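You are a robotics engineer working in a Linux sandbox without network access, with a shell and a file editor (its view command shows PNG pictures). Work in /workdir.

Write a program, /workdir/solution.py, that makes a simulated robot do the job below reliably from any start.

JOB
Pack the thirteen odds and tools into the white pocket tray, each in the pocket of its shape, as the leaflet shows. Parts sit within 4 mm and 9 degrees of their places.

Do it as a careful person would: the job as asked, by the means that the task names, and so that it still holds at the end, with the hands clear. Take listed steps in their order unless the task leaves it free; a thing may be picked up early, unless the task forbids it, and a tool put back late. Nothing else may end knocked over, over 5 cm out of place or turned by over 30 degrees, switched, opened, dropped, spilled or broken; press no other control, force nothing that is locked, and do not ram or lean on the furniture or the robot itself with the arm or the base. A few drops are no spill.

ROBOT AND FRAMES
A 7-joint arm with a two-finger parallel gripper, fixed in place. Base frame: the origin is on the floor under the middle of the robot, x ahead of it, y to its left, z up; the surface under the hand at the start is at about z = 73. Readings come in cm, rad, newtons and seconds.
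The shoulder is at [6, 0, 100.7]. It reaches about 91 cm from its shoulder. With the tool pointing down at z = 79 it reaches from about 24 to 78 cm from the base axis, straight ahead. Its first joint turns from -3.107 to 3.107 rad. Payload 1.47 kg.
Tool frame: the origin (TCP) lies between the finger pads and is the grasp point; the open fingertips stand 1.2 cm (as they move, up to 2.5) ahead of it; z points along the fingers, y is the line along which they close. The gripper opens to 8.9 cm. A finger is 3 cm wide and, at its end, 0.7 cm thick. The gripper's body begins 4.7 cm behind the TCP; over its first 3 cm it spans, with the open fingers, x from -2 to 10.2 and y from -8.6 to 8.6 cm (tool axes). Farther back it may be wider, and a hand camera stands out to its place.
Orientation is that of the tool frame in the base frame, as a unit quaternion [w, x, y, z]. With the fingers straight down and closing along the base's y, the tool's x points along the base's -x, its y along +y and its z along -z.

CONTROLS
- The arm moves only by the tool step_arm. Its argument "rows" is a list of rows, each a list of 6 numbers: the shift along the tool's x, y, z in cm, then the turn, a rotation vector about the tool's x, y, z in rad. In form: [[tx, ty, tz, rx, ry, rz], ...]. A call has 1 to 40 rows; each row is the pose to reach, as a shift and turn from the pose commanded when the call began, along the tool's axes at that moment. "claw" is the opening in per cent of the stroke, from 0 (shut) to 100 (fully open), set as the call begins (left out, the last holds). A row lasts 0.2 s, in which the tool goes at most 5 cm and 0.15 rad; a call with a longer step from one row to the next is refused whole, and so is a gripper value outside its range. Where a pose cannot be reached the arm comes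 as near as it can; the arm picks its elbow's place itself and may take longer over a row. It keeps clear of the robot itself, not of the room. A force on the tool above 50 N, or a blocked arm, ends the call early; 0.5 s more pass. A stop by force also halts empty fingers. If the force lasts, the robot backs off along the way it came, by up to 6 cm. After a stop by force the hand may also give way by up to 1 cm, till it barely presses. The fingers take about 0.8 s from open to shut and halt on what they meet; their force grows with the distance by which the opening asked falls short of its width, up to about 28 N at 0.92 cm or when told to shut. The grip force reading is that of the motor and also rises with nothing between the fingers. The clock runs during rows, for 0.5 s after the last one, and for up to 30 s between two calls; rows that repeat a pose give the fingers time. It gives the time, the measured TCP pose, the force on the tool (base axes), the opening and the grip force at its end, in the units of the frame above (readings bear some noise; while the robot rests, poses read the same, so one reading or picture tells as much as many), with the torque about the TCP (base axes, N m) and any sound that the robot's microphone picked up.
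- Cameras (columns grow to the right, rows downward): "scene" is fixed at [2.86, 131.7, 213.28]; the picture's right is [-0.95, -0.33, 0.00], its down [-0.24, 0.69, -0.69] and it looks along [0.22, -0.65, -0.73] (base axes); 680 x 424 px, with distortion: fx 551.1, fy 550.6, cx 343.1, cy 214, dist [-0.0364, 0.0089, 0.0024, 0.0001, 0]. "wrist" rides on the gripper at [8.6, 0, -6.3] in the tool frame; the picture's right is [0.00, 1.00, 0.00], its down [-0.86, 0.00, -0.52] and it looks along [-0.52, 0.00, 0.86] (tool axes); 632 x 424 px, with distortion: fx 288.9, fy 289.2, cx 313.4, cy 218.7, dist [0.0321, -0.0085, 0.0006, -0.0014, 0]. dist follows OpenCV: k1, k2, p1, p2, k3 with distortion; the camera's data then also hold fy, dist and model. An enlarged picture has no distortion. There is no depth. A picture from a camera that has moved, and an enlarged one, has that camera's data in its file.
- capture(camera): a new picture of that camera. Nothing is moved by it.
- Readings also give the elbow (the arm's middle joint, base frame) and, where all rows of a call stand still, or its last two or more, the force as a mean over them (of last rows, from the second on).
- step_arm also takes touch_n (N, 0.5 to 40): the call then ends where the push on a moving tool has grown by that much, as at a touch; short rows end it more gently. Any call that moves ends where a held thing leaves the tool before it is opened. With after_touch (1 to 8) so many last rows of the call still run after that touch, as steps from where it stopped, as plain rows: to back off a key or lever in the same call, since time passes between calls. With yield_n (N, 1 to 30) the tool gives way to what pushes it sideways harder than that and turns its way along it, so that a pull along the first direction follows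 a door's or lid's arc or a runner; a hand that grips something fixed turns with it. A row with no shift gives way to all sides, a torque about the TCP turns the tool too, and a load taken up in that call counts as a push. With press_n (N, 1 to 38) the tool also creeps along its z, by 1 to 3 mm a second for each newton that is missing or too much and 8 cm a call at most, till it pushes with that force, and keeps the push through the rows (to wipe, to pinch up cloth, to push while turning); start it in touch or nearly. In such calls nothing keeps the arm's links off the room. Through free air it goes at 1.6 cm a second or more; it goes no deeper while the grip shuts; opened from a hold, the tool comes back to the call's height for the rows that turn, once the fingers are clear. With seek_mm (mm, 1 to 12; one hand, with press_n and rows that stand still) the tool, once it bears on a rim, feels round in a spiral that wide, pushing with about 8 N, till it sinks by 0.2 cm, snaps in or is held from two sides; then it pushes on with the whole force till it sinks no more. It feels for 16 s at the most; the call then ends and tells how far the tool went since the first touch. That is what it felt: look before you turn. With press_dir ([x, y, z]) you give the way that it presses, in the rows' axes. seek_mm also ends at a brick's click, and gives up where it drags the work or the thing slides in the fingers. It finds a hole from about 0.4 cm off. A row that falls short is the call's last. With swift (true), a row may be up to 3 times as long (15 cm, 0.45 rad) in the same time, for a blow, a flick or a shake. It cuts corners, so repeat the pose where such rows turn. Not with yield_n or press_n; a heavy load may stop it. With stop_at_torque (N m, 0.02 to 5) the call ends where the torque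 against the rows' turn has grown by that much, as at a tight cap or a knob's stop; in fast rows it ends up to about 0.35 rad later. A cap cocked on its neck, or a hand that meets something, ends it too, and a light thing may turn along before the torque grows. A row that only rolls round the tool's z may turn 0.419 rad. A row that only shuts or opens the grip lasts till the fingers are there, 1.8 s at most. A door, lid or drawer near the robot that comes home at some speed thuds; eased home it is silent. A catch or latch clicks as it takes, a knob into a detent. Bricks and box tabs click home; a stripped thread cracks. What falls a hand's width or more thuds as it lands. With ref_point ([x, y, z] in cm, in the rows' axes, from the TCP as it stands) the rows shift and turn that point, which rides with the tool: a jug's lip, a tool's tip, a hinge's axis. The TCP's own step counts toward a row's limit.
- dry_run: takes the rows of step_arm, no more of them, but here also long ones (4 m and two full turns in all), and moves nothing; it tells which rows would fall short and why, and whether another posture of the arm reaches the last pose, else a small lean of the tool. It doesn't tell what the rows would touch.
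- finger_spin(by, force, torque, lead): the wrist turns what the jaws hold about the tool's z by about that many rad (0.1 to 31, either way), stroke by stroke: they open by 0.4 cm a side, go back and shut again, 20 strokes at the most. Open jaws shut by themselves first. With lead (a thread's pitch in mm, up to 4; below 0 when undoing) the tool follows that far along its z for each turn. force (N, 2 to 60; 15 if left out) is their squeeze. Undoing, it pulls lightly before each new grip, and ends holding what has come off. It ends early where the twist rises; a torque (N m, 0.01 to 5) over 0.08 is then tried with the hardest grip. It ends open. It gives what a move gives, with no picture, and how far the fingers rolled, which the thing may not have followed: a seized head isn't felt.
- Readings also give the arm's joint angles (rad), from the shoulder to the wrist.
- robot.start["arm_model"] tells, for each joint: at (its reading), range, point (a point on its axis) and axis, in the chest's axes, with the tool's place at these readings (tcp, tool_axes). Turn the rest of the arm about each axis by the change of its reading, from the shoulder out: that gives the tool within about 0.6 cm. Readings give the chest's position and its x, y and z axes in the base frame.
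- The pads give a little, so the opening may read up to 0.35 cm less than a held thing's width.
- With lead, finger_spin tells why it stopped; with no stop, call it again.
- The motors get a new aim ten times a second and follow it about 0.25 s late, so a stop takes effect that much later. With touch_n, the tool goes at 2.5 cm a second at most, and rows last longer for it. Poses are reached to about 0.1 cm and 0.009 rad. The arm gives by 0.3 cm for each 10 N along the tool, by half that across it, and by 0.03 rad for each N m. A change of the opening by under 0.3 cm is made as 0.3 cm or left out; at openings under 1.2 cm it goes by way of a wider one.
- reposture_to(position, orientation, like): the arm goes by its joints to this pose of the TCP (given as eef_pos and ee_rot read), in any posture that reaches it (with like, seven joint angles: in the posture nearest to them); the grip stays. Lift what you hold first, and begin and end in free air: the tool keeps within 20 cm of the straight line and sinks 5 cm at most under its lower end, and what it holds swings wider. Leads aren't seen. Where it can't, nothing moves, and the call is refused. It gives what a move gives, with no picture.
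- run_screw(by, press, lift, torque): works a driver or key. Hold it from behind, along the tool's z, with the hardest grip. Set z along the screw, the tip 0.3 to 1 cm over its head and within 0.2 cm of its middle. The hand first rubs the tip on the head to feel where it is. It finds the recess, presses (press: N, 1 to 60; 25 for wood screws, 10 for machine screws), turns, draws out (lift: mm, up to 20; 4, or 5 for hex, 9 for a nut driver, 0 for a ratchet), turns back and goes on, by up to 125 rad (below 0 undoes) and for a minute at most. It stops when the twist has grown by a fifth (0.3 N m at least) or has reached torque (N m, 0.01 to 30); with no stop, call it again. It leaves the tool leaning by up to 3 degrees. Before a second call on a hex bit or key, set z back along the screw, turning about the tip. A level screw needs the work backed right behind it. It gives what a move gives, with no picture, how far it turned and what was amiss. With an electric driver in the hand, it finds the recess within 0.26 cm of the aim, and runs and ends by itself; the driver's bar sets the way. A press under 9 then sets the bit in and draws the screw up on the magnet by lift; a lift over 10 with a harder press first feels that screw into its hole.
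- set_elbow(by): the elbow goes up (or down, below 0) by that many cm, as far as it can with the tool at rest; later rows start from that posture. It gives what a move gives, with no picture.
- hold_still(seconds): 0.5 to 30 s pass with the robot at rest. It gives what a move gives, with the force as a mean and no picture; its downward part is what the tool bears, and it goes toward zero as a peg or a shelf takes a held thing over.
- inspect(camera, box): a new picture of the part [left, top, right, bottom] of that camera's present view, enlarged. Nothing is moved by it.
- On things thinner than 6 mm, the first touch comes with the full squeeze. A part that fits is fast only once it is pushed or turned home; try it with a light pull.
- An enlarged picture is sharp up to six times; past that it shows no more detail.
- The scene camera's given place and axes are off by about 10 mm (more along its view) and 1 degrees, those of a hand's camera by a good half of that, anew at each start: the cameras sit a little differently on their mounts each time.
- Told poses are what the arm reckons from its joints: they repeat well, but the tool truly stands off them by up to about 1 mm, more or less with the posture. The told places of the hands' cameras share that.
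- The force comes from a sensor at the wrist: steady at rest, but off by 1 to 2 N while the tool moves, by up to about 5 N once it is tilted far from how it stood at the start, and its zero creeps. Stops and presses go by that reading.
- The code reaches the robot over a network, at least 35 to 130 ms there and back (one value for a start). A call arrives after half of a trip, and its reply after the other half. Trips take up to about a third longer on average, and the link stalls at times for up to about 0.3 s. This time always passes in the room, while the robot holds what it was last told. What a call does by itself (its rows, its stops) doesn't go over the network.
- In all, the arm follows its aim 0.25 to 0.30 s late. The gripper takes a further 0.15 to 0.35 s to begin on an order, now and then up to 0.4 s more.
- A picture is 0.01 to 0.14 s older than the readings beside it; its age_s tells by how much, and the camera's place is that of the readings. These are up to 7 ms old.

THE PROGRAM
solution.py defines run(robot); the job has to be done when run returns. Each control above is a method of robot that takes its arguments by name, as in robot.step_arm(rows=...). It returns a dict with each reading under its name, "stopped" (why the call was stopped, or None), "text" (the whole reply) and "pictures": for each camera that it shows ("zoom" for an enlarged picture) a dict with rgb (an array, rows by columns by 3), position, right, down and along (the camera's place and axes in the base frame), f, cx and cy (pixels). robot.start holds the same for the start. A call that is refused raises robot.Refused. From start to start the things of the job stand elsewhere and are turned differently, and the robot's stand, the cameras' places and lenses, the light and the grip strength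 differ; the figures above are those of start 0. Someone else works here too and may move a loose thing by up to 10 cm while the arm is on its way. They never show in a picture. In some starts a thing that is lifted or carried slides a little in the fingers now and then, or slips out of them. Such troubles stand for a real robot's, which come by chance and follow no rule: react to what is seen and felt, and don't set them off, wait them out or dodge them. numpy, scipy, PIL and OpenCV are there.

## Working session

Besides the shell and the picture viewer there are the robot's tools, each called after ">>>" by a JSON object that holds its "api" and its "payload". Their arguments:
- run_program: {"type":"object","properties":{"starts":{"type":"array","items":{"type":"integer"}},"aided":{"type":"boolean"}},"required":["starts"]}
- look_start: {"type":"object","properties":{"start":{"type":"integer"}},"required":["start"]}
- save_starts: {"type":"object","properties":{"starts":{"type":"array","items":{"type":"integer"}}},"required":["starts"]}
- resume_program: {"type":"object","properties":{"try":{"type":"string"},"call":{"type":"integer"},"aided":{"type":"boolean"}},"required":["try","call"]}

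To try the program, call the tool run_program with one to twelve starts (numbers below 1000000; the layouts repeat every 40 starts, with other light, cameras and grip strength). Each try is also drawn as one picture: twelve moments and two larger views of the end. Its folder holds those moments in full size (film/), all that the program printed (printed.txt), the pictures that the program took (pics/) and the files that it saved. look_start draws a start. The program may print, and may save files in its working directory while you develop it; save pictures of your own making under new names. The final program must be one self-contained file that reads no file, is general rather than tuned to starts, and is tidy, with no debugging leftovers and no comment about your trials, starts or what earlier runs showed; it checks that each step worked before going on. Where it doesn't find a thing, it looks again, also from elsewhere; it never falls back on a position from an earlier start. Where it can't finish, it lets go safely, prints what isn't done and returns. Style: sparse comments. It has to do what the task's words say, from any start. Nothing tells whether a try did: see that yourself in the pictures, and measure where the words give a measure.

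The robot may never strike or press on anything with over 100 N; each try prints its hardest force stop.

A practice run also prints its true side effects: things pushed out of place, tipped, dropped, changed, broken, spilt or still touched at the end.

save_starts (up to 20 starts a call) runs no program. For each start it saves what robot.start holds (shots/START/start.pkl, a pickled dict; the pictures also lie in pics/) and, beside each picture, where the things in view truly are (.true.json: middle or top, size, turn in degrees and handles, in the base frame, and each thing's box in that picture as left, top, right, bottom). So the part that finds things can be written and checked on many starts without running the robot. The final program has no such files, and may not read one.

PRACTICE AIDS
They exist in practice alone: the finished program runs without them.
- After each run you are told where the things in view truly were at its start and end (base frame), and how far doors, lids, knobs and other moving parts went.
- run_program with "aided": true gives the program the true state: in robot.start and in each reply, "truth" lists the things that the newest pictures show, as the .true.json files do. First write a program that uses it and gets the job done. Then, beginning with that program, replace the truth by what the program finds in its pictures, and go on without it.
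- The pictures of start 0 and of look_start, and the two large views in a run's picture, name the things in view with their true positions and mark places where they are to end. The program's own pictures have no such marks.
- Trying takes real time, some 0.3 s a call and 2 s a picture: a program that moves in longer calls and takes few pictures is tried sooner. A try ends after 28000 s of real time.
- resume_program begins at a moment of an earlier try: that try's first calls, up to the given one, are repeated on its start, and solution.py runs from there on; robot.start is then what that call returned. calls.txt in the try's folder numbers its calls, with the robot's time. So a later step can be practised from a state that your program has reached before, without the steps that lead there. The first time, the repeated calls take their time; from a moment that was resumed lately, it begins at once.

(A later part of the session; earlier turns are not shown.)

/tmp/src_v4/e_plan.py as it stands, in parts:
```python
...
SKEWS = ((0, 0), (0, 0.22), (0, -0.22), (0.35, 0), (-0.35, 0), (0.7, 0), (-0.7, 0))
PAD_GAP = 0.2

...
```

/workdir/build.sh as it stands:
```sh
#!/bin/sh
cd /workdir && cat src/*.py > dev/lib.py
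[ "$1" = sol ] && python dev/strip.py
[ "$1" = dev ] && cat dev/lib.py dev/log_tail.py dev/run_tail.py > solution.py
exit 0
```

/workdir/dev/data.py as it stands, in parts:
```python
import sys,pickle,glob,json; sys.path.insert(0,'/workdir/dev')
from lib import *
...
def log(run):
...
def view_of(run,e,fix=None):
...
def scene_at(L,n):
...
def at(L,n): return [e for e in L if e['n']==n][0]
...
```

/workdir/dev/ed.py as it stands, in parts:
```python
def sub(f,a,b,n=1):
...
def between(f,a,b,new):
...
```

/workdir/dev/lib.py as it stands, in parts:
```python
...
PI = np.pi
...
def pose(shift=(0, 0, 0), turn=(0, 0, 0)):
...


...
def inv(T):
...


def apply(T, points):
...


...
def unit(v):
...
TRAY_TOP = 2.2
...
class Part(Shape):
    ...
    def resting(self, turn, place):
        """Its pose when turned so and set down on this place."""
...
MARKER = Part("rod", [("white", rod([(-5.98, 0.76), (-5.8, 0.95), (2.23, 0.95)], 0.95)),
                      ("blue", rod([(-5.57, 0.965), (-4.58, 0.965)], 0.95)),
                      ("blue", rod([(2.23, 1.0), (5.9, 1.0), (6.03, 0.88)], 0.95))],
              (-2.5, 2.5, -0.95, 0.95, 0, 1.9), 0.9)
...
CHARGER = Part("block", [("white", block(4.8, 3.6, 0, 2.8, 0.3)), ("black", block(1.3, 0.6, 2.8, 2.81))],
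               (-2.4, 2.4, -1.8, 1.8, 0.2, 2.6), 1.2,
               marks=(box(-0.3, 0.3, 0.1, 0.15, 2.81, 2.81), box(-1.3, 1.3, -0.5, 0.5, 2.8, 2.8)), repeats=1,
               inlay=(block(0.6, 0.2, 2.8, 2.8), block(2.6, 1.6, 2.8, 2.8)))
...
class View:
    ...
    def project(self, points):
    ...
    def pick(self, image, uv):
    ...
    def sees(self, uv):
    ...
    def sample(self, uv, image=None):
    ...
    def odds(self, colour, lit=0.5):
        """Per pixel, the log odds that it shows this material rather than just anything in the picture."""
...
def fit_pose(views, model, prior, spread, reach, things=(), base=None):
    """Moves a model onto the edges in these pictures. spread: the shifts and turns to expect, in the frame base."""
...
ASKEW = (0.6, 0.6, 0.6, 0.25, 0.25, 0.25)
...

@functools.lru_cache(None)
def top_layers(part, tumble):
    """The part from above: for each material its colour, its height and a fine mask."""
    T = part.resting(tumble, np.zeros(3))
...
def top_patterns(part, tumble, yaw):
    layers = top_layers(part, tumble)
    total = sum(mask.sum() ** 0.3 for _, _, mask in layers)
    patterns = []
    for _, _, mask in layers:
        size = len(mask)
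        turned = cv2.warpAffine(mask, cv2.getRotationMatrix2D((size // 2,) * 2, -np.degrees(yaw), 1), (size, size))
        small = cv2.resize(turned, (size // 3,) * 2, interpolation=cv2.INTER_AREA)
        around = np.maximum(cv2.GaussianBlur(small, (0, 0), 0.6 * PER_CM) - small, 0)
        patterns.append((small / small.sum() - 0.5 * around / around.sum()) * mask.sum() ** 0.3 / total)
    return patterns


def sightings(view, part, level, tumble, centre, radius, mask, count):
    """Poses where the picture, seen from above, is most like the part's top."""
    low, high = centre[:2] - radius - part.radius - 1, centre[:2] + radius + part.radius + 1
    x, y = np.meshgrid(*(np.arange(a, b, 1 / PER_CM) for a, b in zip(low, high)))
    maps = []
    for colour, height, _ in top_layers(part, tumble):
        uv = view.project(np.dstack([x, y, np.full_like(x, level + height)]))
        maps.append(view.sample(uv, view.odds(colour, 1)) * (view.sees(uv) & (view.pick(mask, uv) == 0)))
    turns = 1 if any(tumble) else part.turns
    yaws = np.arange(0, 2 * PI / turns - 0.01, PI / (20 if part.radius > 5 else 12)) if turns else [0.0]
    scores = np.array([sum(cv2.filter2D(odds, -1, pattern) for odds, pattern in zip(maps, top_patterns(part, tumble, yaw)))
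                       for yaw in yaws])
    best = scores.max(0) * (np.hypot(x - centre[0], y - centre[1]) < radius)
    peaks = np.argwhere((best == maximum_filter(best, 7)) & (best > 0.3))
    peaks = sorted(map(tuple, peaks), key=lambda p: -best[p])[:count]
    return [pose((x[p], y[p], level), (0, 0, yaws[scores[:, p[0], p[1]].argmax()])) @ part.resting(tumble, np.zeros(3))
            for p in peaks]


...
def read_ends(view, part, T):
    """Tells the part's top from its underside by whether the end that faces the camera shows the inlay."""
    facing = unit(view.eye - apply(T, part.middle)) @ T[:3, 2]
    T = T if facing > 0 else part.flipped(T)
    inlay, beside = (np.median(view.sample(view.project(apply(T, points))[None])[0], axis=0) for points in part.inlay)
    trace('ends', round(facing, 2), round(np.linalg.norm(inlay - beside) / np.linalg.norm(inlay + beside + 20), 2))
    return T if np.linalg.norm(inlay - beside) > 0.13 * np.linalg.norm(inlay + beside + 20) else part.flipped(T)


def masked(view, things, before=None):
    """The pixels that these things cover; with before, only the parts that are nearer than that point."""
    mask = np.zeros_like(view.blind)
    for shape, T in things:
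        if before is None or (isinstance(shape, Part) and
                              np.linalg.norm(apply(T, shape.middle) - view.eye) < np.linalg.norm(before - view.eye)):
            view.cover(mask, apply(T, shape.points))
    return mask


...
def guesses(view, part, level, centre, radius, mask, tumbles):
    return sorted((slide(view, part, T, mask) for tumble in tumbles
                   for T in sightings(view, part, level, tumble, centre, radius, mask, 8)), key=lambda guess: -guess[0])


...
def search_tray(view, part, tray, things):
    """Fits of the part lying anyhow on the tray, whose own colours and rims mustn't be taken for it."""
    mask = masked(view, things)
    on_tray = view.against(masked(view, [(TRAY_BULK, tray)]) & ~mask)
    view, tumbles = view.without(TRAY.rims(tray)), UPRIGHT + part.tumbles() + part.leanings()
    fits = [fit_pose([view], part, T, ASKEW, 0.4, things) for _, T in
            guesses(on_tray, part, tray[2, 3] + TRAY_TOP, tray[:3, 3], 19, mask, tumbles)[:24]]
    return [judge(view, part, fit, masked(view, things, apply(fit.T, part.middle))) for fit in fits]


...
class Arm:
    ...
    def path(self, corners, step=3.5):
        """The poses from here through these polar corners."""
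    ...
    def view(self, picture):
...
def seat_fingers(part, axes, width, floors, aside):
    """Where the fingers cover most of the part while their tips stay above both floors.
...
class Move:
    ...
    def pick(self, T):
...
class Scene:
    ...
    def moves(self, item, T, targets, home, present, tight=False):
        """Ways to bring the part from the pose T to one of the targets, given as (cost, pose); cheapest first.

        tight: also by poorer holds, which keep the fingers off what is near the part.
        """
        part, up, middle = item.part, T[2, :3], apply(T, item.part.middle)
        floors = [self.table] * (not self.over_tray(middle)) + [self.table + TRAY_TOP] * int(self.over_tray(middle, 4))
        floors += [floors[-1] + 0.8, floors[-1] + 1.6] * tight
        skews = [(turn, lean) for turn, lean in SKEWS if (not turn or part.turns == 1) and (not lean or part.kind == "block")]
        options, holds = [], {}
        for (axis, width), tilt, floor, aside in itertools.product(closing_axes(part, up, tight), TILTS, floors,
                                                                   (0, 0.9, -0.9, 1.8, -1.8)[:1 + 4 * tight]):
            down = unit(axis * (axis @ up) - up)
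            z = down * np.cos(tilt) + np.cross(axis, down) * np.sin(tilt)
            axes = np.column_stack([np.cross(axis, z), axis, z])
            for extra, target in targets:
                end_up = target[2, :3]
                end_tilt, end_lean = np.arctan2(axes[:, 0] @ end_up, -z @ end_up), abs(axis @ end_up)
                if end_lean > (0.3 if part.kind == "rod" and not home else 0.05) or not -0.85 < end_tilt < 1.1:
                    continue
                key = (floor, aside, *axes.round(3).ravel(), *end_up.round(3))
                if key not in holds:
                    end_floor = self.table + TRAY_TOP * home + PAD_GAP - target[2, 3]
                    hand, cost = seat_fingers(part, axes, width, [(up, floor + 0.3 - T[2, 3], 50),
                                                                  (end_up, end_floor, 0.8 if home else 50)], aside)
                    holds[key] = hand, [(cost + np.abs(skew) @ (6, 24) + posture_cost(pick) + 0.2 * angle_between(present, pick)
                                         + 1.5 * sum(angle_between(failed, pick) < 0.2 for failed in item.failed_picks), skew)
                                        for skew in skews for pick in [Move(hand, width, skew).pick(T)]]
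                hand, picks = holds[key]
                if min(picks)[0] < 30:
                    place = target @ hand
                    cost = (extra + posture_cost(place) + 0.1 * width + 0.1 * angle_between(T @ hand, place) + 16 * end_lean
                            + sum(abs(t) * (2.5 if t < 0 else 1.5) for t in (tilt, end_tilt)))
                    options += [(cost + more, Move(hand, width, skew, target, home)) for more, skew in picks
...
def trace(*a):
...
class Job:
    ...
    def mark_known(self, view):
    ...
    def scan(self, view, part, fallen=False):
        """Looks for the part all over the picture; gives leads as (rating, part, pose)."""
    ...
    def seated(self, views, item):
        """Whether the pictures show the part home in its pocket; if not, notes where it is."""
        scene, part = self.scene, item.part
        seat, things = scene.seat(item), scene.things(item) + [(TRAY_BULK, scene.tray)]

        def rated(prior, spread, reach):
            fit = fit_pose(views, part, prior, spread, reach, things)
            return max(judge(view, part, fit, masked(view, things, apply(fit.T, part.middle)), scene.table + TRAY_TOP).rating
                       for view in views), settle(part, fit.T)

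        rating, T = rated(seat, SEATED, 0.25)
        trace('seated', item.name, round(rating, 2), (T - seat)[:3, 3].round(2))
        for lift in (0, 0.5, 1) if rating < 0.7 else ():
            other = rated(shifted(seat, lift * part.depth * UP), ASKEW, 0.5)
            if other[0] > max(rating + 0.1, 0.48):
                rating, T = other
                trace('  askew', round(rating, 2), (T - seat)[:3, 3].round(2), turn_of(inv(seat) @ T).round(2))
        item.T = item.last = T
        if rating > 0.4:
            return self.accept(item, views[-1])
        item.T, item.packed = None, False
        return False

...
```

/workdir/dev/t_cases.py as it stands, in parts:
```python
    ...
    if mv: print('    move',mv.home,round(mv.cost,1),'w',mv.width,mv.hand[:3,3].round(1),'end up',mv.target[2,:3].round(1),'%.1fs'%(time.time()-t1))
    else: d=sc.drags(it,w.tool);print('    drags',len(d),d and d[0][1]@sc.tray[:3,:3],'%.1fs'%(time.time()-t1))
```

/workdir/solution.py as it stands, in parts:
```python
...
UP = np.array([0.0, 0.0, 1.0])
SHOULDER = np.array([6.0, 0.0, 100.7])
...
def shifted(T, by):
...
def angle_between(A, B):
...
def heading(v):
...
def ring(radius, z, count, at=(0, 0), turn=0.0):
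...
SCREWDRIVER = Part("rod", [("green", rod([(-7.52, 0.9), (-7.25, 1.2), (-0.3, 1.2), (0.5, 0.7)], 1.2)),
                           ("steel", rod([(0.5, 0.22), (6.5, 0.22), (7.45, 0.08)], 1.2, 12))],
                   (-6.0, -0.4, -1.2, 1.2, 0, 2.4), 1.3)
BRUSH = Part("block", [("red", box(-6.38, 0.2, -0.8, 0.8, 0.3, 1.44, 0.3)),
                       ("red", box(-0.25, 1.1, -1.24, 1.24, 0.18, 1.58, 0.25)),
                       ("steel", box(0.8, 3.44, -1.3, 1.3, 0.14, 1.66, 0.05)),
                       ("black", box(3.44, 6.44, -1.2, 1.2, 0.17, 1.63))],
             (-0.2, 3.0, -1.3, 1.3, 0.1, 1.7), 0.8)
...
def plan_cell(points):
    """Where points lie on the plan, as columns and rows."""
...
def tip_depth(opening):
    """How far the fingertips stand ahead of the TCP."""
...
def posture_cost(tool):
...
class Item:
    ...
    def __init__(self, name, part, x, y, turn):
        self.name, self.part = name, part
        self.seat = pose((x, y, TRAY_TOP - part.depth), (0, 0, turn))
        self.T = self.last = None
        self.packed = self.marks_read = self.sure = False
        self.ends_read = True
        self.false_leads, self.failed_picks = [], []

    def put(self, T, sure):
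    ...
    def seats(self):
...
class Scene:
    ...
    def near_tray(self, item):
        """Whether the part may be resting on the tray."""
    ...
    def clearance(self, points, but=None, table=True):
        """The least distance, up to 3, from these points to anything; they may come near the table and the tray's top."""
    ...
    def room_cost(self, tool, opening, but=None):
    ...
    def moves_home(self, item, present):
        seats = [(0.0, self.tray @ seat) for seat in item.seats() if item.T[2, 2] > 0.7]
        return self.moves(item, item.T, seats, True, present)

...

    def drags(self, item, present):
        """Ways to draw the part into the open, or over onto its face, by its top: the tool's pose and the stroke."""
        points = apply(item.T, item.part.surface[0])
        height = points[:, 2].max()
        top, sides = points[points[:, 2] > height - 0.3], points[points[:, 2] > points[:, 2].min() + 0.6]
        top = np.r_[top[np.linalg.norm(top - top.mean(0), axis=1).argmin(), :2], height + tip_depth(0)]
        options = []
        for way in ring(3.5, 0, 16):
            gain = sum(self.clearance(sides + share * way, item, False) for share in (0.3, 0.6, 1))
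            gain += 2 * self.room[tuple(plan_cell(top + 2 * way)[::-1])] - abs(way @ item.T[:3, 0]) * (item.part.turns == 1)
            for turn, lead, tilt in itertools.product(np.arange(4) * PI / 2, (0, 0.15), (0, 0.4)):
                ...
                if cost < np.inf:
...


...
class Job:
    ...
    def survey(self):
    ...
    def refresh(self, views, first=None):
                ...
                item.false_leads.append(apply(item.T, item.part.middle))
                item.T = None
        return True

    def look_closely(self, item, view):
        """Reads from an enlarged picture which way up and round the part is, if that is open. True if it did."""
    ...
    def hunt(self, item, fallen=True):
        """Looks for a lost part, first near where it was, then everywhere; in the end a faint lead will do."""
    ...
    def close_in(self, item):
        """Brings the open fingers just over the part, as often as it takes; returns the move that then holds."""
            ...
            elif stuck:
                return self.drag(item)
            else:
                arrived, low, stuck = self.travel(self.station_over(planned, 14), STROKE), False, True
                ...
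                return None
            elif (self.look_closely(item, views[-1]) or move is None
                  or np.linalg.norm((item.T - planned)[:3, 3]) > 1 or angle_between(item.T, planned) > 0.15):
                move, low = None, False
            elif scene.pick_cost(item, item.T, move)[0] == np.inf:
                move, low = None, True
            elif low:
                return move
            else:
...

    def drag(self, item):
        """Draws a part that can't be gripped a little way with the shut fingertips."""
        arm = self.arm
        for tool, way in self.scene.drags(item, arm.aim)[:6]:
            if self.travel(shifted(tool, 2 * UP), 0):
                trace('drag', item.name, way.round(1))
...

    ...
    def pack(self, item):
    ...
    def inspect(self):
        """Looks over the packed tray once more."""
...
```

View /tmp/a.png

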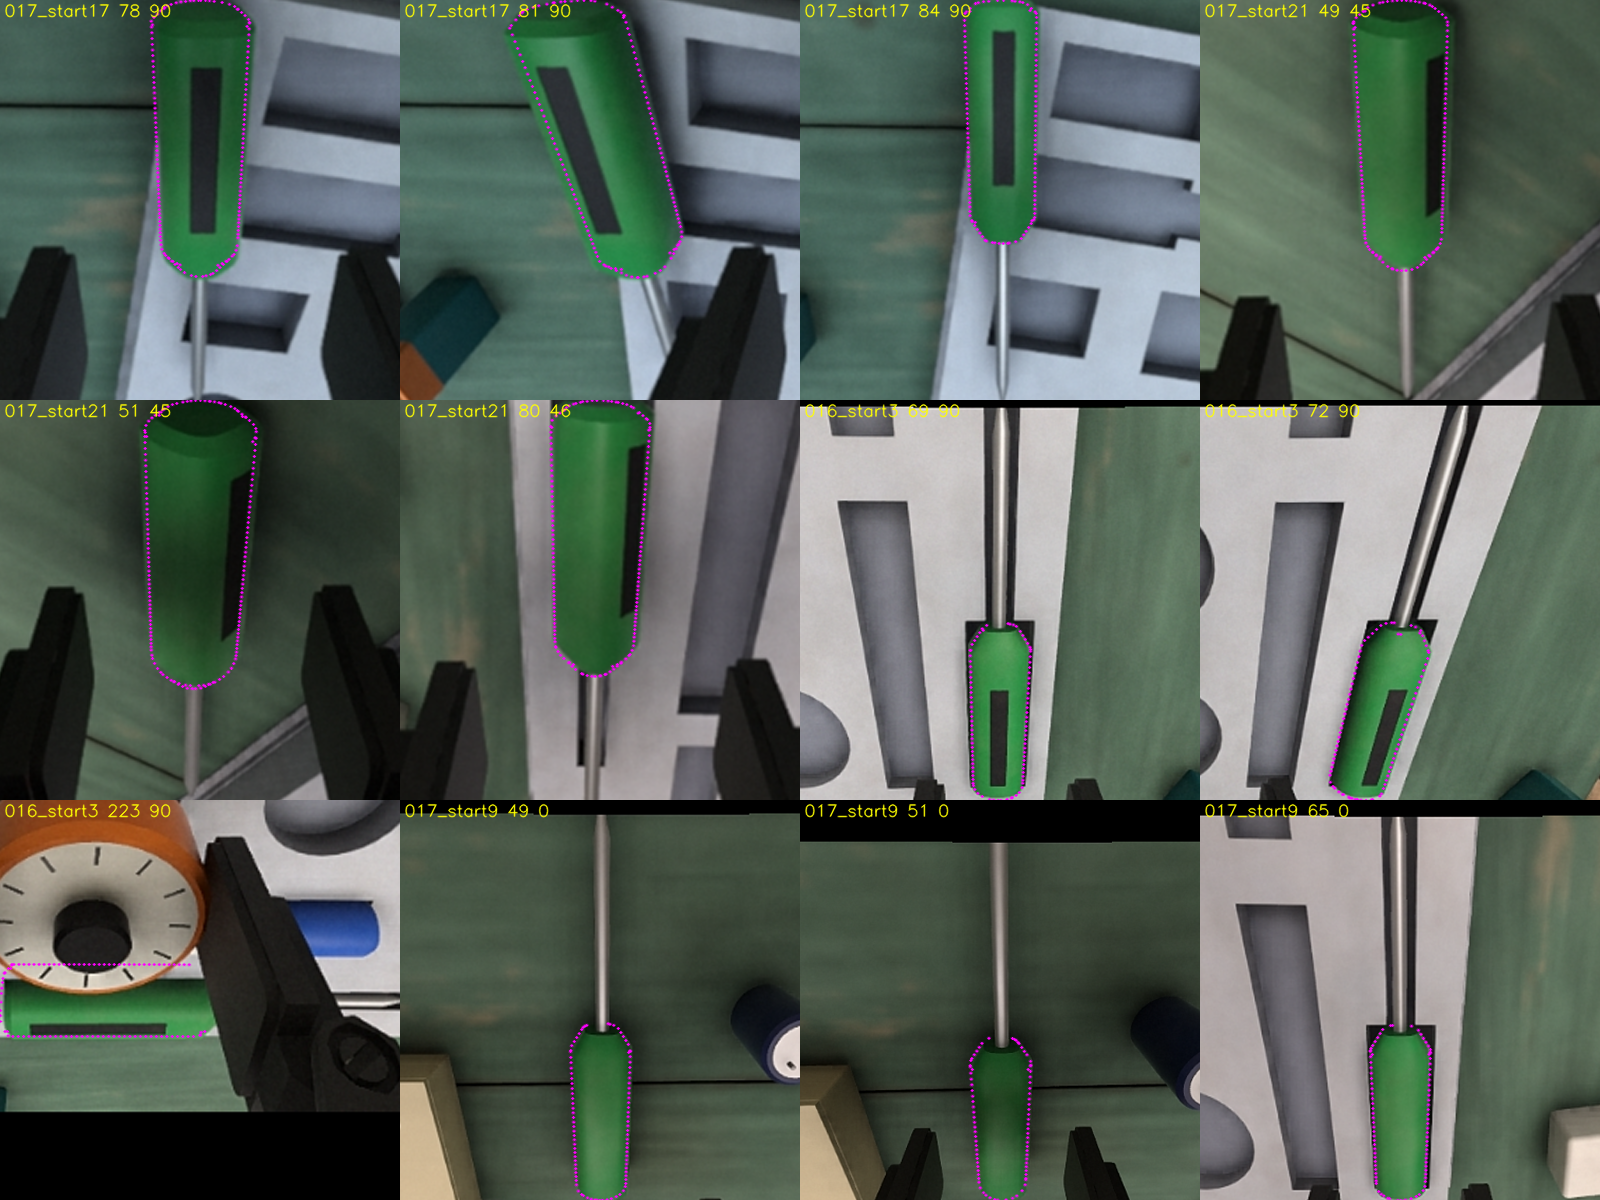

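```bash
cd /workdir && cat dev/ed.py && cat > /tmp/e5.py <<'EOF'
import sys; sys.path.insert(0,'/workdir/dev')
from ed import *
# seated, ends
sub('f_job','for lift in (0, 0.5, 1) if rating < 0.7 else ():','for lift in (0, 0.5, 1) if rating < 0.5 else ():')
sub('c_zfind','> 0.13 * np.linalg.norm(inlay + beside + 20)','> 0.19 * np.linalg.norm(inlay + beside + 20)')
# marker: shallow hold
sub('e_plan','''                    hand, cost = seat_fingers(part, axes, width, [(up, floor + 0.3 - T[2, 3], 50),
                                                                  (end_up, end_floor, 0.8 if home else 50)], aside)
''','''                    hand, cost = seat_fingers(part, axes, width, [(up, floor + 0.3 - T[2, 3], 50),
                                                                  (end_up, end_floor, drop_price)], aside)
''')
sub('e_plan','''        options, holds = [], {}
''','''        drop_price = 50 if not home else 1.5 if part is MARKER else 0.8  # the marker rolls if it falls far
        options, holds = [], {}
''')
# edges
sub('c_zfind','''@functools.lru_cache(None)
def top_patterns(part, tumble, yaw):
''','''def edge_field(image):
    """How surely an edge runs through each pixel, as two maps: a vector at twice the edge's angle."""
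    dx, dy = (np.atleast_3d(cv2.Sobel(image, -1, *order)) for order in ((1, 0), (0, 1)))
    field = ((dx + 1j * dy) ** 2).mean(2)
    field /= np.abs(field) + 300
    return np.float32([field.real, field.imag])


@functools.lru_cache(None)
def top_patterns(part, tumble, yaw, by_edges):
''')
sub('c_zfind','''        patterns.append((small / small.sum() - 0.5 * around / around.sum()) * mask.sum() ** 0.3 / total)
''','''        edges = edge_field(15 * small)
        pattern = edges / np.hypot(*edges).sum() if by_edges else [small / small.sum() - 0.5 * around / around.sum()]
        patterns += [layer * mask.sum() ** 0.3 / total for layer in pattern]
''')
sub('c_zfind','''def sightings(view, part, level, tumble, centre, radius, mask, count):
    """Poses where the picture, seen from above, is most like the part's top."""
''','''def sightings(view, part, level, tumble, centre, radius, mask, by_edges=False):
    """Where the picture, seen from above, is most like the part's top in its colours or its edges: (score, pose)."""
''')
sub('c_zfind','''        maps.append(view.sample(uv, view.odds(colour, 1)) * (view.sees(uv) & (view.pick(mask, uv) == 0)))
''','''        layers = edge_field(view.sample(uv)) if by_edges else [view.sample(uv, view.odds(colour, 1))]
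        maps += [layer * (view.sees(uv) & (view.pick(mask, uv) == 0)) for layer in layers]
''')
sub('c_zfind','''    scores = np.array([sum(cv2.filter2D(odds, -1, pattern) for odds, pattern in zip(maps, top_patterns(part, tumble, yaw)))
                       for yaw in yaws])
''','''    scores = np.array([sum(cv2.filter2D(layer, -1, pattern)
                           for layer, pattern in zip(maps, top_patterns(part, tumble, yaw, by_edges))) for yaw in yaws])
''')
sub('c_zfind','''    peaks = sorted(map(tuple, peaks), key=lambda p: -best[p])[:count]
    return [pose((x[p], y[p], level), (0, 0, yaws[scores[:, p[0], p[1]].argmax()])) @ part.resting(tumble, np.zeros(3))
            for p in peaks]
''','''    lying = part.resting(tumble, np.zeros(3))
    return [(best[p], pose((x[p], y[p], level), (0, 0, yaws[scores[:, p[0], p[1]].argmax()])) @ lying)
            for p in sorted(map(tuple, peaks), key=lambda p: -best[p])[:8]]
''')
sub('c_zfind','''                   for T in sightings(view, part, level, tumble, centre, radius, mask, 8)), key''','''                   for _, T in sightings(view, part, level, tumble, centre, radius, mask)), key''')
sub('c_zfind','''    fits = [fit_pose([view], part, T, ASKEW, 0.4, things) for _, T in
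            guesses(on_tray, part, tray[2, 3] + TRAY_TOP, tray[:3, 3], 19, mask, tumbles)[:24]]
''','''    level = tray[2, 3] + TRAY_TOP
    by_edges = sorted((guess for tumble in tumbles for guess in sightings(view, part, level, tumble, tray[:3, 3], 19, mask, True)),
                      key=lambda guess: -guess[0])
    by_colour = guesses(on_tray, part, level, tray[:3, 3], 19, mask, tumbles)
    fits = [fit_pose([view], part, T, ASKEW, 0.4, things) for _, T in by_colour[:20] + by_edges[:8]]
''')
# roll of the screwdriver
sub('c_zfind','''def masked(view''','''def read_roll(view, T):
    """How far the screwdriver has rolled from its rest, in which the black stripes are at its sides."""
    def greenness(roll):
        line = np.linspace((-5.8, 0, 0), (-2.2, 0, 0), 9) + 1.2 * np.array([0, np.cos(roll), 1 + np.sin(roll)])
        rgb = view.sample(view.project(apply(T, line))[None])[0]
        return np.median(rgb @ (-1, 2, -1) / (rgb.sum(1) + 15))

    green = {roll: greenness(roll % PI) for roll in (PI / 4, PI / 2, -PI / 4)}
    trace('roll', np.round(list(green.values()), 2))
    return min(green, key=green.get) * (min(green.values()) < 0.4 * max(green.values()))


def masked(view''')
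EOF
python /tmp/e5.py && ./build.sh && cat > /tmp/v.py <<'EOF'
import sys,os,time; sys.path.insert(0,'/workdir/dev')
from data import *
import lib
r='017_start17';L=log(r)
for n in (387,390,393,396,402,405):
    e=at(L,n);w=view_of(r,e);sc=scene_at(L,n);it=sc.items[6];it.T=None
    j=Job.__new__(Job);j.scene=sc;j.mark_known(w)
    t=[t for t in e['out']['truth'] if 'charger' in t['name']][0];P=CHARGER;t0=time.time()
    print(n,[(round(float(a),2),(apply(T,P.middle)-t['centre']).round(1),T[2,:3].round(1)) for a,_,T in sorted(j.scan(w,P,True),key=lambda l:-l[0])[:2]],round(time.time()-t0,1))
out=[]
lib.trace=lambda *a:out.append(a[1])
for r in sorted(map(os.path.basename,glob.glob('/workdir/runs/01[3467]*'))):
    L=log(r);k=0
    for e in L:
        if e['call']!='capture' or e['opening']<3.4 or k==2: continue
        for name,args,b,a in e.get('steps',()):
            if name=='refresh' and len(args)>1 and args[1]=='screwdriver' and a['items']['screwdriver'][0] is not None:
                T=a['items']['screwdriver'][0];w=view_of(r,e);t=[t for t in e['out']['truth'] if 'screwd' in t['name']]
                side=unit(apply(inv(T),w.eye)[1:]-(0,1.2))[0]
                if t and abs(side)<.25 and (k==0 or t[0]['tilt']): k+=1;print(r,e['n'],t[0]['tilt'],round(np.degrees(read_roll(w,T))),out[-1])
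EOF
python /tmp/v.py
```

```text
def sub(f,a,b,n=1):
    f='/workdir/src/'+f if '/' not in f else f
    s=open(f).read(); assert a in s,(f,a); open(f,'w').write(s.replace(a,b) if n==0 else s.replace(a,b,n))
def between(f,a,b,new):
    f='/workdir/src/'+f if '/' not in f else f
    s=open(f).read(); i=s.index(a); j=s.index(b,i) if b else len(s); open(f,'w').write(s[:i]+new+s[j:])Traceback (most recent call last):
  File "/tmp/e5.py", line 4, in <module>
    sub('f_job','for lift in (0, 0.5, 1) if rating < 0.7 else ():','for lift in (0, 0.5, 1) if rating < 0.5 else ():')
    ~~~^^^^^^^^^^^^^^^^^^^^^^^^^^^^^^^^^^^^^^^^^^^^^^^^^^^^^^^^^^^^^^^^^^^^^^^^^^^^^^^^^^^^^^^^^^^^^^^^^^^^^^^^^^^^^^^
  File "/workdir/dev/ed.py", line 3, in sub
    s=open(f).read(); assert a in s,(f,a); open(f,'w').write(s.replace(a,b) if n==0 else s.replace(a,b,n))
      ~~~~^^^
FileNotFoundError: [Errno 2] No such file or directory: '/workdir/src/f_job'
```

```bash
cd /workdir && sed -i "s|f='/workdir/src/'+f if '/' not in f else f|f='/workdir/src/'+f.removesuffix('.py')+'.py' if '/' not in f else f|" dev/ed.py && python /tmp/e5.py && ./build.sh && cat > /tmp/v.py <<'EOF'
import sys,os,time; sys.path.insert(0,'/workdir/dev')
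from data import *
import lib
r='017_start17';L=log(r)
for n in (387,390,393,396,402,405):
    e=at(L,n);w=view_of(r,e);sc=scene_at(L,n);it=sc.items[6];it.T=None
    j=Job.__new__(Job);j.scene=sc;j.mark_known(w)
    t=[t for t in e['out']['truth'] if 'charger' in t['name']][0];P=CHARGER;t0=time.time()
    print(n,[(round(float(a),2),(apply(T,P.middle)-t['centre']).round(1),T[2,:3].round(1)) for a,_,T in sorted(j.scan(w,P,True),key=lambda l:-l[0])[:2]],round(time.time()-t0,1))
out=[]
lib.trace=lambda *a:out.append(a[1])
for r in sorted(map(os.path.basename,glob.glob('/workdir/runs/01[3467]*'))):
    L=log(r);k=0
    for e in L:
        if e['call']!='capture' or e['opening']<3.4 or k==2: continue
        for name,args,b,a in e.get('steps',()):
            if name=='refresh' and len(args)>1 and args[1]=='screwdriver' and a['items']['screwdriver'][0] is not None:
                T=a['items']['screwdriver'][0];w=view_of(r,e);t=[t for t in e['out']['truth'] if 'screwd' in t['name']]
                side=unit(apply(inv(T),w.eye)[1:]-(0,1.2))[0]
                if t and abs(side)<.25 and (k==0 or t[0]['tilt']): k+=1;print(r,e['n'],t[0]['tilt'],round(np.degrees(read_roll(w,T))),out[-1])
EOF
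python /tmp/v.py
```

```text
387 [(0.79, array([-0. ,  0. ,  0.1]), array([-0.,  0.,  1.])), (0.76, array([ 0.1, -0.1,  0.3]), array([-0.1,  1. , -0.1]))] 2.4
390 [(0.84, array([ 0.1, -0.2, -0.4]), array([ 0. , -0.1,  1. ])), (0.7, array([ 0.1, -0.2,  0.1]), array([ 0.2,  1. , -0.1]))] 2.1
393 [(0.76, array([0. , 0. , 0.1]), array([ 0., -0.,  1.])), (0.67, array([-0.2,  0.1, -0.4]), array([-0.1,  0.1, -1. ]))] 2.1
396 [(0.7, array([-0. ,  0. ,  0.1]), array([ 0.1, -0. , -1. ])), (0.69, array([-0. ,  0. ,  0.1]), array([-0.,  0.,  1.]))] 2.2
402 [(0.67, array([-0. ,  0. ,  0.1]), array([-0., -0.,  1.])), (0.65, array([-0.1,  0.1, -0. ]), array([ 0.1, -0. , -1. ]))] 2.2
405 [(0.83, array([-0.1, -0. , -0.1]), array([-0., -0.,  1.])), (0.52, array([0.1, 0. , 1.5]), array([-1. , -0.2,  0.2]))] 2.1
013_start15 31 0 0 [0.49 0.37 0.55]
013_start2 31 0 0 [0.47 0.39 0.57]
013_start5 31 0 0 [0.49 0.39 0.56]
013_start6 31 0 0 [0.48 0.41 0.55]
014_start0 34 0 0 [0.51 0.37 0.57]
014_start16 31 0 0 [0.49 0.45 0.55]
014_start17 31 0 0 [0.5  0.47 0.57]
014_start21 31 0 0 [0.49 0.37 0.53]
014_start23 31 0 0 [0.48 0.4  0.56]
014_start26 31 0 0 [0.47 0.33 0.56]
014_start7 31 0 0 [0.48 0.43 0.57]
016_start17 31 0 0 [0.5  0.47 0.57]
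016_start21 31 0 0 [0.48 0.37 0.55]
016_start21 55 135 45 [-0.01  0.44  0.49]
016_start3 31 0 0 [0.46 0.41 0.56]
017_start17 31 0 0 [0.5  0.46 0.56]
017_start17 97 90 90 [ 0.47 -0.01  0.52]
017_start21 31 0 0 [0.49 0.37 0.55]
017_start21 49 45 45 [0.03 0.42 0.46]
017_start9 31 0 0 [0.47 0.34 0.56]
```

```bash
cd /workdir && cat > /tmp/e6.py <<'EOF'
import sys; sys.path.insert(0,'/workdir/dev')
from ed import *
sub('e_plan','''        self.ends_read = True
        self.false_leads''','''        self.ends_read = True
        self.roll = self.times_rolled = 0
        self.false_leads''')
sub('e_plan','for seat in item.seats() if item.T[2, 2] > 0.7]','for seat in item.seats() if item.T[2, 2] > 0.7 and not item.roll]')
sub('e_plan','''    def drags(self, item, present):
        """Ways to draw the part into the open, or over onto its face, by its top: the tool's pose and the stroke."""
''','''    def unrollings(self, item):
        """Strokes across the screwdriver's handle that roll it a step back toward its rest."""
        ways = [2.1 * side * item.T[:3, 1] for side in (1, -1) if side * item.roll > 0 or item.roll > 1]
        points = apply(item.T, item.part.surface[0])
        return [way for way in ways if not self.near_tray(item) and self.clearance(points + way, item) > 0.3]

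    def drags(self, item, ways, present):
        """Ways to draw the part into the open, or over onto its face, by its top: the tool's pose and the stroke."""
''')
sub('e_plan','        for way in ring(3.5, 0, 16):\n','        for way in ways:\n')
sub('f_job','''                return self.drag(item)
''','''                self.drag(item, ring(3.5, 0, 16))
                return None
''')
sub('f_job','''            elif (self.look_closely(item, views[-1]) or move is None
                  or np.linalg.norm((item.T - planned)[:3, 3]) > 1 or angle_between(item.T, planned) > 0.15):
                move, low = None, False
''','''            elif (self.look_closely(item, views[-1]) or move is None
                  or np.linalg.norm((item.T - planned)[:3, 3]) > 1 or angle_between(item.T, planned) > 0.15
                  or not low and self.note_roll(item, views[0])):
                move, low = None, False
            elif item.roll and self.drag(item, scene.unrollings(item)):
                return None
''')
sub('f_job','''    def drag(self, item):
        """Draws a part that can't be gripped a little way with the shut fingertips."""
        arm = self.arm
        for tool, way in self.scene.drags(item, arm.aim)[:6]:
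''','''    def note_roll(self, item, view):
        """Reads whether the screwdriver has rolled, unless that can't be put right; True if this is news."""
        before = item.roll
        item.roll = read_roll(view, item.T) if item.part is SCREWDRIVER and item.times_rolled < 8 else 0
        item.times_rolled += item.roll != 0
        return bool(item.roll) != bool(before)

    def drag(self, item, ways):
        """Draws the part by the best of these strokes with the shut fingertips; False if none can be reached."""
        arm = self.arm
        for tool, way in self.scene.drags(item, ways, arm.aim)[:6]:
''')
sub('f_job','''                item.T = None
                return

    def take''','''                item.T, item.roll = None, 0
                return True
        return False

    def take''')
EOF
python /tmp/e6.py && sed -i 's/sc.drags(it,/sc.drags(it,ring(3.5,0,16),/' dev/t_cases.py && cat > dev/x_roll.py <<'EOF'


def hooks(job):
    """rolls the screwdriver first by dragging, then packs the first three parts"""
    def run():
        arm, scene = job.arm, job.scene
        job.survey()
        item = scene.items[0]

        def truth():
            return [(t['centre'], t['tilt']) for t in _spy.truth if 'screwd' in t['name']]
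        for k in range(2 + int(abs(arm.joints[0]) * 1e4) % 2):
            job.close_in(item)
            before = truth()
            item.roll, item.times_rolled = 0.8, 99
            job.drag(item, scene.unrollings(item))
            job.hunt(item)
            print('rolled', before, truth())
        item.times_rolled = 0
        for item in scene.items[:3]:
            job.pack(item)
        job.inspect()
    job.run = run
EOF
./build.sh dev; cat dev/x_roll.py >> solution.py
```

```text
(no output)
```

>>> {"api": "run_program", "payload": {"starts": [2,16,28], "aided": true}}

```text
start 2: the program ran to its end; ended at 214 s after 139 calls; force stops 0; side effects: none; picture: runs/019_start2/film.png
truly, at the start (base frame, cm): white pocket tray middle [45.5, -16.4, 74.1], turned -90.0 degrees; green screwdriver middle [53.9, 18.2, 74.2], turned 18.0 degrees; short red brush middle [35.6, -46.0, 73.9], turned -86.0 degrees; blue marker middle [36.4, 21.7, 74.0], turned 47.0 degrees; porcelain fuse holder middle [60.6, -36.5, 74.2], turned -115.0 degrees; orange timer middle [69.8, -52.6, 74.5], turned -72.0 degrees; round black buzzer middle [63.0, -15.6, 74.0], turned 78.0 degrees; white phone charger middle [28.2, -1.7, 74.4], turned 14.0 degrees; yellow transformer middle [45.0, -39.3, 74.8], turned 138.0 degrees; dark red scent bottle middle [32.8, 10.4, 76.4], turned -173.0 degrees; teal block battery middle [52.6, 9.1, 75.4], turned 2.0 degrees; tall blue capacitor middle [27.1, 20.2, 75.1], turned -71.0 degrees; tall blue capacitor middle [30.5, -20.7, 75.1], turned -121.0 degrees; round silver motor middle [26.6, -15.3, 75.6], turned -102.0 degrees; peg tin middle [52.5, -69.0, 75.0], turned -90.0 degrees
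truly, at the end (base frame, cm): white pocket tray middle [45.5, -16.4, 74.1], turned -90.0 degrees; green screwdriver middle [37.4, -10.4, 75.1], turned -90.0 degrees; short red brush middle [41.5, -23.5, 75.3], turned -90.0 degrees; blue marker middle [41.5, -9.0, 75.3], turned -90.0 degrees; round black buzzer middle [63.0, -15.6, 74.0], turned 78.0 degrees; white phone charger middle [28.2, -1.7, 74.4], turned 14.0 degrees; yellow transformer middle [45.0, -39.3, 74.8], turned 138.0 degrees; dark red scent bottle middle [32.8, 10.4, 76.4], turned -173.0 degrees; teal block battery middle [52.6, 9.1, 75.4], turned 2.0 degrees; tall blue capacitor middle [27.1, 20.2, 75.1], turned -71.0 degrees; tall blue capacitor middle [30.5, -20.7, 75.1], turned -121.0 degrees; round silver motor middle [26.6, -15.3, 75.6], turned -102.0 degrees; leaflet middle [80.1, -20.8, 86.3], turned -85.0 degrees
rolled [([46.8, 17.4, 74.2], 0)] [([46.2, 19.3, 74.2], 0)]
rolled [([46.2, 19.3, 74.2], 0)] [([45.6, 21.3, 74.2], 0)]
cpu 30 calls 139

start 16: the program ran to its end; ended at 284 s after 202 calls; force stops 0; side effects: none; picture: runs/019_start16/film.png
truly, at the start (base frame, cm): white pocket tray middle [42.4, 32.0, 74.1], turned -124.0 degrees; green screwdriver middle [31.9, 62.4, 74.2], turned 17.0 degrees; short red brush middle [85.5, 19.0, 73.9], turned -122.0 degrees; blue marker middle [55.4, 48.4, 74.0], turned 138.0 degrees; porcelain fuse holder middle [68.3, 1.2, 74.2], turned -119.0 degrees; orange timer middle [63.6, 11.6, 74.5], turned -30.0 degrees; round black buzzer middle [66.1, 20.2, 74.0], turned -121.0 degrees; white phone charger middle [26.1, 41.0, 74.4], turned -38.0 degrees; yellow transformer middle [50.1, 8.8, 74.8], turned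 7.0 degrees; dark red scent bottle middle [13.8, 52.1, 76.4], turned -110.0 degrees; teal block battery middle [34.3, 49.2, 75.4], turned 115.0 degrees; tall blue capacitor middle [15.2, 41.2, 75.1], turned 114.0 degrees; tall blue capacitor middle [58.3, 15.6, 75.1], turned -36.0 degrees; round silver motor middle [19.4, 34.1, 75.6], turned 83.0 degrees
truly, at the end (base frame, cm): white pocket tray middle [42.4, 32.0, 74.1], turned -124.0 degrees; green screwdriver middle [38.9, 41.6, 75.1], turned -124.0 degrees; short red brush middle [35.2, 28.6, 75.3], turned -123.0 degrees; blue marker middle [43.3, 40.4, 75.3], turned -124.0 degrees; white phone charger middle [26.1, 41.0, 74.4], turned -38.0 degrees; yellow transformer middle [50.1, 8.8, 74.8], turned 7.0 degrees; dark red scent bottle middle [13.8, 52.1, 76.4], turned -110.0 degrees; teal block battery middle [34.3, 49.2, 75.4], turned 115.0 degrees; tall blue capacitor middle [15.2, 41.2, 75.1], turned 114.0 degrees; tall blue capacitor middle [58.3, 15.6, 75.1], turned -36.0 degrees; round silver motor middle [19.4, 34.1, 75.6], turned 83.0 degrees; leaflet middle [71.2, 54.2, 86.3], turned -51.0 degrees; stub aerial middle [6.7, 59.0, 76.5], turned -45.0 degrees
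rolled [([31.9, 62.4, 74.2], 0)] [([31.3, 64.4, 74.2], 0)]
rolled [([31.3, 64.4, 74.2], 0)] [([30.7, 66.5, 74.2], 0)]
cpu 31 calls 202

start 28: the program ran to its end; ended at 213 s after 139 calls; force stops 0; side effects: none; picture: runs/019_start28/film.png
truly, at the start (base frame, cm): white pocket tray middle [44.7, 26.4, 74.1], turned -45.0 degrees; short red brush middle [59.1, 35.5, 73.9], turned -52.0 degrees; blue marker middle [41.9, 62.4, 74.0], turned -74.0 degrees; porcelain fuse holder middle [35.7, 9.2, 74.2], turned 125.0 degrees; orange timer middle [68.8, 20.9, 74.5], turned 130.0 degrees; round black buzzer middle [58.2, -6.7, 74.0], turned -42.0 degrees; white phone charger middle [20.2, 36.1, 74.4], turned -2.0 degrees; yellow transformer middle [50.4, -1.1, 74.8], turned -144.0 degrees; dark red scent bottle middle [20.9, 25.3, 76.4], turned -14.0 degrees; teal block battery middle [14.8, 41.2, 75.4], turned 9.0 degrees; tall blue capacitor middle [63.0, -2.4, 75.1], turned 139.0 degrees; round silver motor middle [6.9, 41.3, 75.6], turned 69.0 degrees
truly, at the end (base frame, cm): white pocket tray middle [44.7, 26.4, 74.1], turned -45.0 degrees; green screwdriver middle [34.7, 24.8, 75.1], turned -45.0 degrees; short red brush middle [46.8, 18.8, 75.3], turned -44.0 degrees; blue marker middle [36.7, 29.0, 75.3], turned -45.0 degrees; porcelain fuse holder middle [35.7, 9.2, 74.2], turned 125.0 degrees; orange timer middle [68.8, 20.9, 74.5], turned 130.0 degrees; round black buzzer middle [58.2, -6.7, 74.0], turned -42.0 degrees; white phone charger middle [20.2, 36.1, 74.4], turned -2.0 degrees; yellow transformer middle [50.4, -1.1, 74.8], turned -144.0 degrees; dark red scent bottle middle [20.9, 25.3, 76.4], turned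 -14.0 degrees; teal block battery middle [14.8, 41.2, 75.4], turned 9.0 degrees; tall blue capacitor middle [8.5, 51.4, 75.1], turned -66.0 degrees; tall blue capacitor middle [63.0, -2.4, 75.1], turned 139.0 degrees; round silver motor middle [6.9, 41.3, 75.6], turned 69.0 degrees; leaflet middle [69.4, 46.8, 86.3], turned -42.0 degrees
rolled [([25.7, 44.1, 74.2], 0)] [([27.5, 45.2, 74.2], 0)]
rolled [([27.5, 45.2, 74.2], 0)] [([29.3, 46.4, 74.2], 0)]
cpu 32 calls 139
```

```bash
cd /workdir && grep gripped runs/017_start21/trace.txt | head -3; cat > /tmp/e7.py <<'EOF'
import sys; sys.path.insert(0,'/workdir/dev')
from ed import *
between('e_plan','    def unrollings(self',None,'''    def drags(self, item, present, tipping):
        """Ways to draw the part into the open by its top, or to tip it by its edge: the tool's pose and the stroke."""
        points = apply(item.T, item.part.surface[0])
        height = points[:, 2].max()
        top, sides = points[points[:, 2] > height - 0.3], points[points[:, 2] > points[:, 2].min() + 0.6]
        top = np.r_[top[np.linalg.norm(top - top.mean(0), axis=1).argmin(), :2], height + tip_depth(0)]
        ways, leads, turns = ring(3.5, 0, 16), (0, 0.5), np.arange(4) * PI / 2
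        if tipping:
            across = unit(np.cross(UP, item.T[:3, 0]))
            top += across * ((apply(item.T, item.part.middle) - top) @ across)
            ways = [2.1 * side * across for side in (1, -1) if side * item.roll >= 0 or item.roll > 1]
            ways, leads, turns = [way for way in ways if self.clearance(sides + way, item, False) > 0.3], [1.25], turns[1::2]
        options = []
        for way in ways:
            gain = sum(self.clearance(sides + share * way, item, False) for share in (0.3, 0.6, 1))
            gain += 2 * self.room[tuple(plan_cell(top + 2 * way)[::-1])]
            for turn, lead, tilt in itertools.product(turns, leads, (0, 0.4)):
                outward = np.cross(unit((top - SHOULDER) * (1, 1, 0)), UP)
                tool = pose(top + lead * unit(way), tilt * outward) @ pose(turn=(0, 0, heading(way) + turn)) @ pose(turn=(PI, 0, 0))
                cost = sum(posture_cost(T) + self.room_cost(T, 0, item) for T in (tool, shifted(tool, way)))
                if cost < np.inf:
                    options.append((cost - gain + abs(np.sin(turn)) + 8 * tilt + 0.2 * angle_between(present, tool), tool, way))
        return [option[1:] for option in sorted(options, key=lambda option: option[0])]
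''')
sub('f_job','''                self.drag(item, ring(3.5, 0, 16))
''','''                if not (part is BRUSH and item.T[2, 2] < 0.7 and self.drag(item, tipping=True)):
                    self.drag(item, tipping=False)
''')
sub('f_job','elif item.roll and self.drag(item, scene.unrollings(item)):','elif item.roll and not scene.near_tray(item) and self.drag(item, tipping=True):')
sub('f_job','''    def drag(self, item, ways):
        """Draws the part by the best of these strokes with the shut fingertips; False if none can be reached."""
        arm = self.arm
        for tool, way in self.scene.drags(item, ways, arm.aim)[:6]:
''','''    def drag(self, item, tipping):
        """Draws the part a little way, or tips it over, with the shut fingertips; False if there is no way to."""
        arm = self.arm
        for tool, way in self.scene.drags(item, arm.aim, tipping)[:6]:
''')
EOF
python /tmp/e7.py; sed -i 's/sc.drags(it,ring(3.5,0,16),\([^)]*\))/sc.drags(it,\1,False)/' dev/t_cases.py; sed -i 's/job.drag(item, scene.unrollings(item))/job.drag(item, True)/; s/2 + int(abs(arm.joints\[0\]) \* 1e4) % 2/2/; s/scene.items\[:3\]/scene.items[:1]/' dev/x_roll.py; ./build.sh dev; cat dev/x_roll.py >> solution.py; python dev/t_roll.py 019 | grep marker
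```

```text
36 gripped 2.39 2.4
54 gripped 2.56 2.4
89 gripped 2.56 2.4
019_start16 marker 0 G 0 1 L(0.19,0.06) 0
019_start2 marker 0 G 0 L(0.20,0.01) 0
019_start28 marker 0 G 0 L(0.41,-0.02) 5
```

>>> {"api": "run_program", "payload": {"starts": [28], "aided": true}}

```text
start 28: the program ran to its end; ended at 181 s after 112 calls; force stops 0; side effects: none; picture: runs/020_start28/film.png
truly, at the start (base frame, cm): white pocket tray middle [44.7, 26.4, 74.1], turned -45.0 degrees; short red brush middle [59.1, 35.5, 73.9], turned -52.0 degrees; blue marker middle [41.9, 62.4, 74.0], turned -74.0 degrees; porcelain fuse holder middle [35.7, 9.2, 74.2], turned 125.0 degrees; orange timer middle [68.8, 20.9, 74.5], turned 130.0 degrees; round black buzzer middle [58.2, -6.7, 74.0], turned -42.0 degrees; white phone charger middle [20.2, 36.1, 74.4], turned -2.0 degrees; yellow transformer middle [50.4, -1.1, 74.8], turned -144.0 degrees; dark red scent bottle middle [20.9, 25.3, 76.4], turned -14.0 degrees; teal block battery middle [14.8, 41.2, 75.4], turned 9.0 degrees; tall blue capacitor middle [63.0, -2.4, 75.1], turned 139.0 degrees; round silver motor middle [6.9, 41.3, 75.6], turned 69.0 degrees
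truly, at the end (base frame, cm): white pocket tray middle [44.7, 26.4, 74.1], turned -45.0 degrees; green screwdriver middle [34.8, 24.9, 75.1], turned -43.0 degrees; short red brush middle [59.1, 35.5, 73.9], turned -52.0 degrees; blue marker middle [41.9, 62.4, 74.0], turned -74.0 degrees; porcelain fuse holder middle [35.7, 9.2, 74.2], turned 125.0 degrees; orange timer middle [68.8, 20.9, 74.5], turned 130.0 degrees; round black buzzer middle [58.2, -6.7, 74.0], turned -42.0 degrees; white phone charger middle [20.2, 36.1, 74.4], turned -2.0 degrees; yellow transformer middle [50.4, -1.1, 74.8], turned -144.0 degrees; dark red scent bottle middle [20.9, 25.3, 76.4], turned -14.0 degrees; teal block battery middle [14.8, 41.2, 75.4], turned 9.0 degrees; tall blue capacitor middle [8.5, 51.4, 75.1], turned -66.0 degrees; tall blue capacitor middle [63.0, -2.4, 75.1], turned 139.0 degrees; round silver motor middle [6.9, 41.3, 75.6], turned 69.0 degrees; leaflet middle [69.4, 46.8, 86.3], turned -42.0 degrees
rolled [([25.7, 44.1, 74.2], 0)] [([25.6, 44.0, 74.2], 0)]
rolled [([25.6, 44.0, 74.2], 0)] [([25.5, 44.0, 74.2], 0)]
cpu 37 calls 112
```

```bash
cd /workdir && cat > /tmp/v.py <<'EOF'
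import sys; sys.path.insert(0,'/workdir/dev')
from data import *
for r in sys.argv[1:]:
  L=log(r)
  for e in L:
    if any(t[0]=='drag' for t in e.get('trace',())):
        t=[t for t in _t if 'screwd' in t['name']][0];way=[t for t in e['trace'] if t[0]=='drag'][0][2];d=unit(way)
        for k in range(0,4):
            f=at(L,e['n']+k);o=f['out'];p=np.array(o['eef_pos'])-t['centre']
            print(f['n'],f['kw'].keys(),'along',round(p@d,2),'tip z',round(o['eef_pos'][2]-tip_depth(o['opening'])-73,2),'F',round(np.array(o['force'])@d,1),o['force'][2],'open',o['opening'],(o['stopped'] or '')[:50])
    _t=e['out'].get('truth') or globals().get('_t')
EOF
python /tmp/v.py 020_start28 019_start28; grep -A12 'move marker' runs/019_start28/trace.txt | cut -c1-150 | head -14
```

```text
34 dict_keys(['claw']) along 1.1 tip z 4.48 F 0.4 0.3 open 0.0 
35 dict_keys(['touch_n']) along 1.28 tip z 2.09 F 0.5 -0.1 open 0.0 stopped in row 11: the force on the tool changed b
36 dict_keys(['press_n', 'press_dir']) along 3.34 tip z 0.84 F 0.0 0.2 open 0.0 
37 dict_keys([]) along 3.34 tip z 7.89 F 0.3 -0.3 open 0.0 
51 dict_keys(['claw']) along 1.18 tip z 4.47 F 0.0 0.1 open 0.0 
52 dict_keys(['touch_n']) along 1.24 tip z 2.16 F 0.3 0.2 open 0.0 stopped in row 10: the force on the tool changed b
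53 dict_keys(['press_n', 'press_dir']) along 3.23 tip z 0.86 F 0.3 0.4 open 0.0 
54 dict_keys([]) along 3.21 tip z 7.87 F 0.5 0.2 open 0.0 
34 dict_keys(['claw']) along 0.34 tip z 4.51 F 0.3 0.5 open 0.0 
35 dict_keys(['touch_n']) along 0.37 tip z 2.39 F 0.1 0.8 open 0.0 stopped in row 9: the force on the tool changed by
36 dict_keys(['press_n', 'press_dir']) along 2.47 tip z 2.39 F -1.4 4.8 open 0.0 
37 dict_keys([]) along 2.41 tip z 9.22 F 0.4 0.3 open 0.0 
51 dict_keys(['claw']) along 0.32 tip z 4.47 F 0.3 0.3 open 0.0 
52 dict_keys(['touch_n']) along 0.36 tip z 2.37 F 0.2 1.0 open 0.0 stopped in row 10: the force on the tool changed b
53 dict_keys(['press_n', 'press_dir']) along 2.44 tip z 2.38 F -1.4 5.5 open 0.0 
54 dict_keys([]) along 2.41 tip z 9.13 F 0.3 0.4 open 0.0 
110 move marker True 7.1 (0, 0) [ 1.05 72.01 76.39  0.18 -0.17  0.8 ] [ 0.76 41.97 77.64  0.24  0.01  1.6 ]
113 sight marker (0.88, 0.9, 1.0, array([0.04, 0.04, 0.02]))
115 sight marker (0.72, 0.85, 1.0, array([0.01, 0.  , 0.04]))
117 down True [ 0.01  0.02 -0.01]
118 gripped 1.85 1.9
119 in hand 0.8 186 [-0.    0.01  0.01] [-0.002 -0.001 -0.001]
122 held 0.78
122 line up 0.14 0.87
124 held 0.84
124 line up 0.12 0.87
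126 lowered -0.02 False to seat 0.41 [0.09 0.01]
132 seated marker 0.58 [0.01 0.01 0.1 ]
139 seated screwdriver 0.85 [-0.12 -0.09  0.02]
```

```bash
cd /workdir && sed -i 's/> 0.3\], \[1.25\], turns/> 0.3], [LEAD[0]], turns/; s/^PAD_GAP = 0.2/PAD_GAP = 0.2\nLEAD = [0.85]/' src/e_plan.py && cat > dev/x_roll.py <<'EOF'


def hooks(job):
    def run():
        arm, scene = job.arm, job.scene
        job.survey()
        item = scene.items[0]

        def truth():
            return [(t['centre'][:2], t['tilt']) for t in _spy.truth if 'screwd' in t['name']]
        for k, lead in enumerate((0.85, 0.85, 0.85, 0.85, 0.65, 0.65, 0.65, 0.65, 1.0, 1.0, 1.0, 1.0)):
            LEAD[0] = lead
            item.times_rolled = 99
            job.close_in(item)
            before = truth()
            item.roll = 0.8 if k % 4 < 2 else -0.8
            job.drag(item, True)
            job.hunt(item)
            print('rolled', lead, before, truth())
    job.run = run
EOF
./build.sh dev; cat dev/x_roll.py >> solution.py
```

```text
(no output)
```

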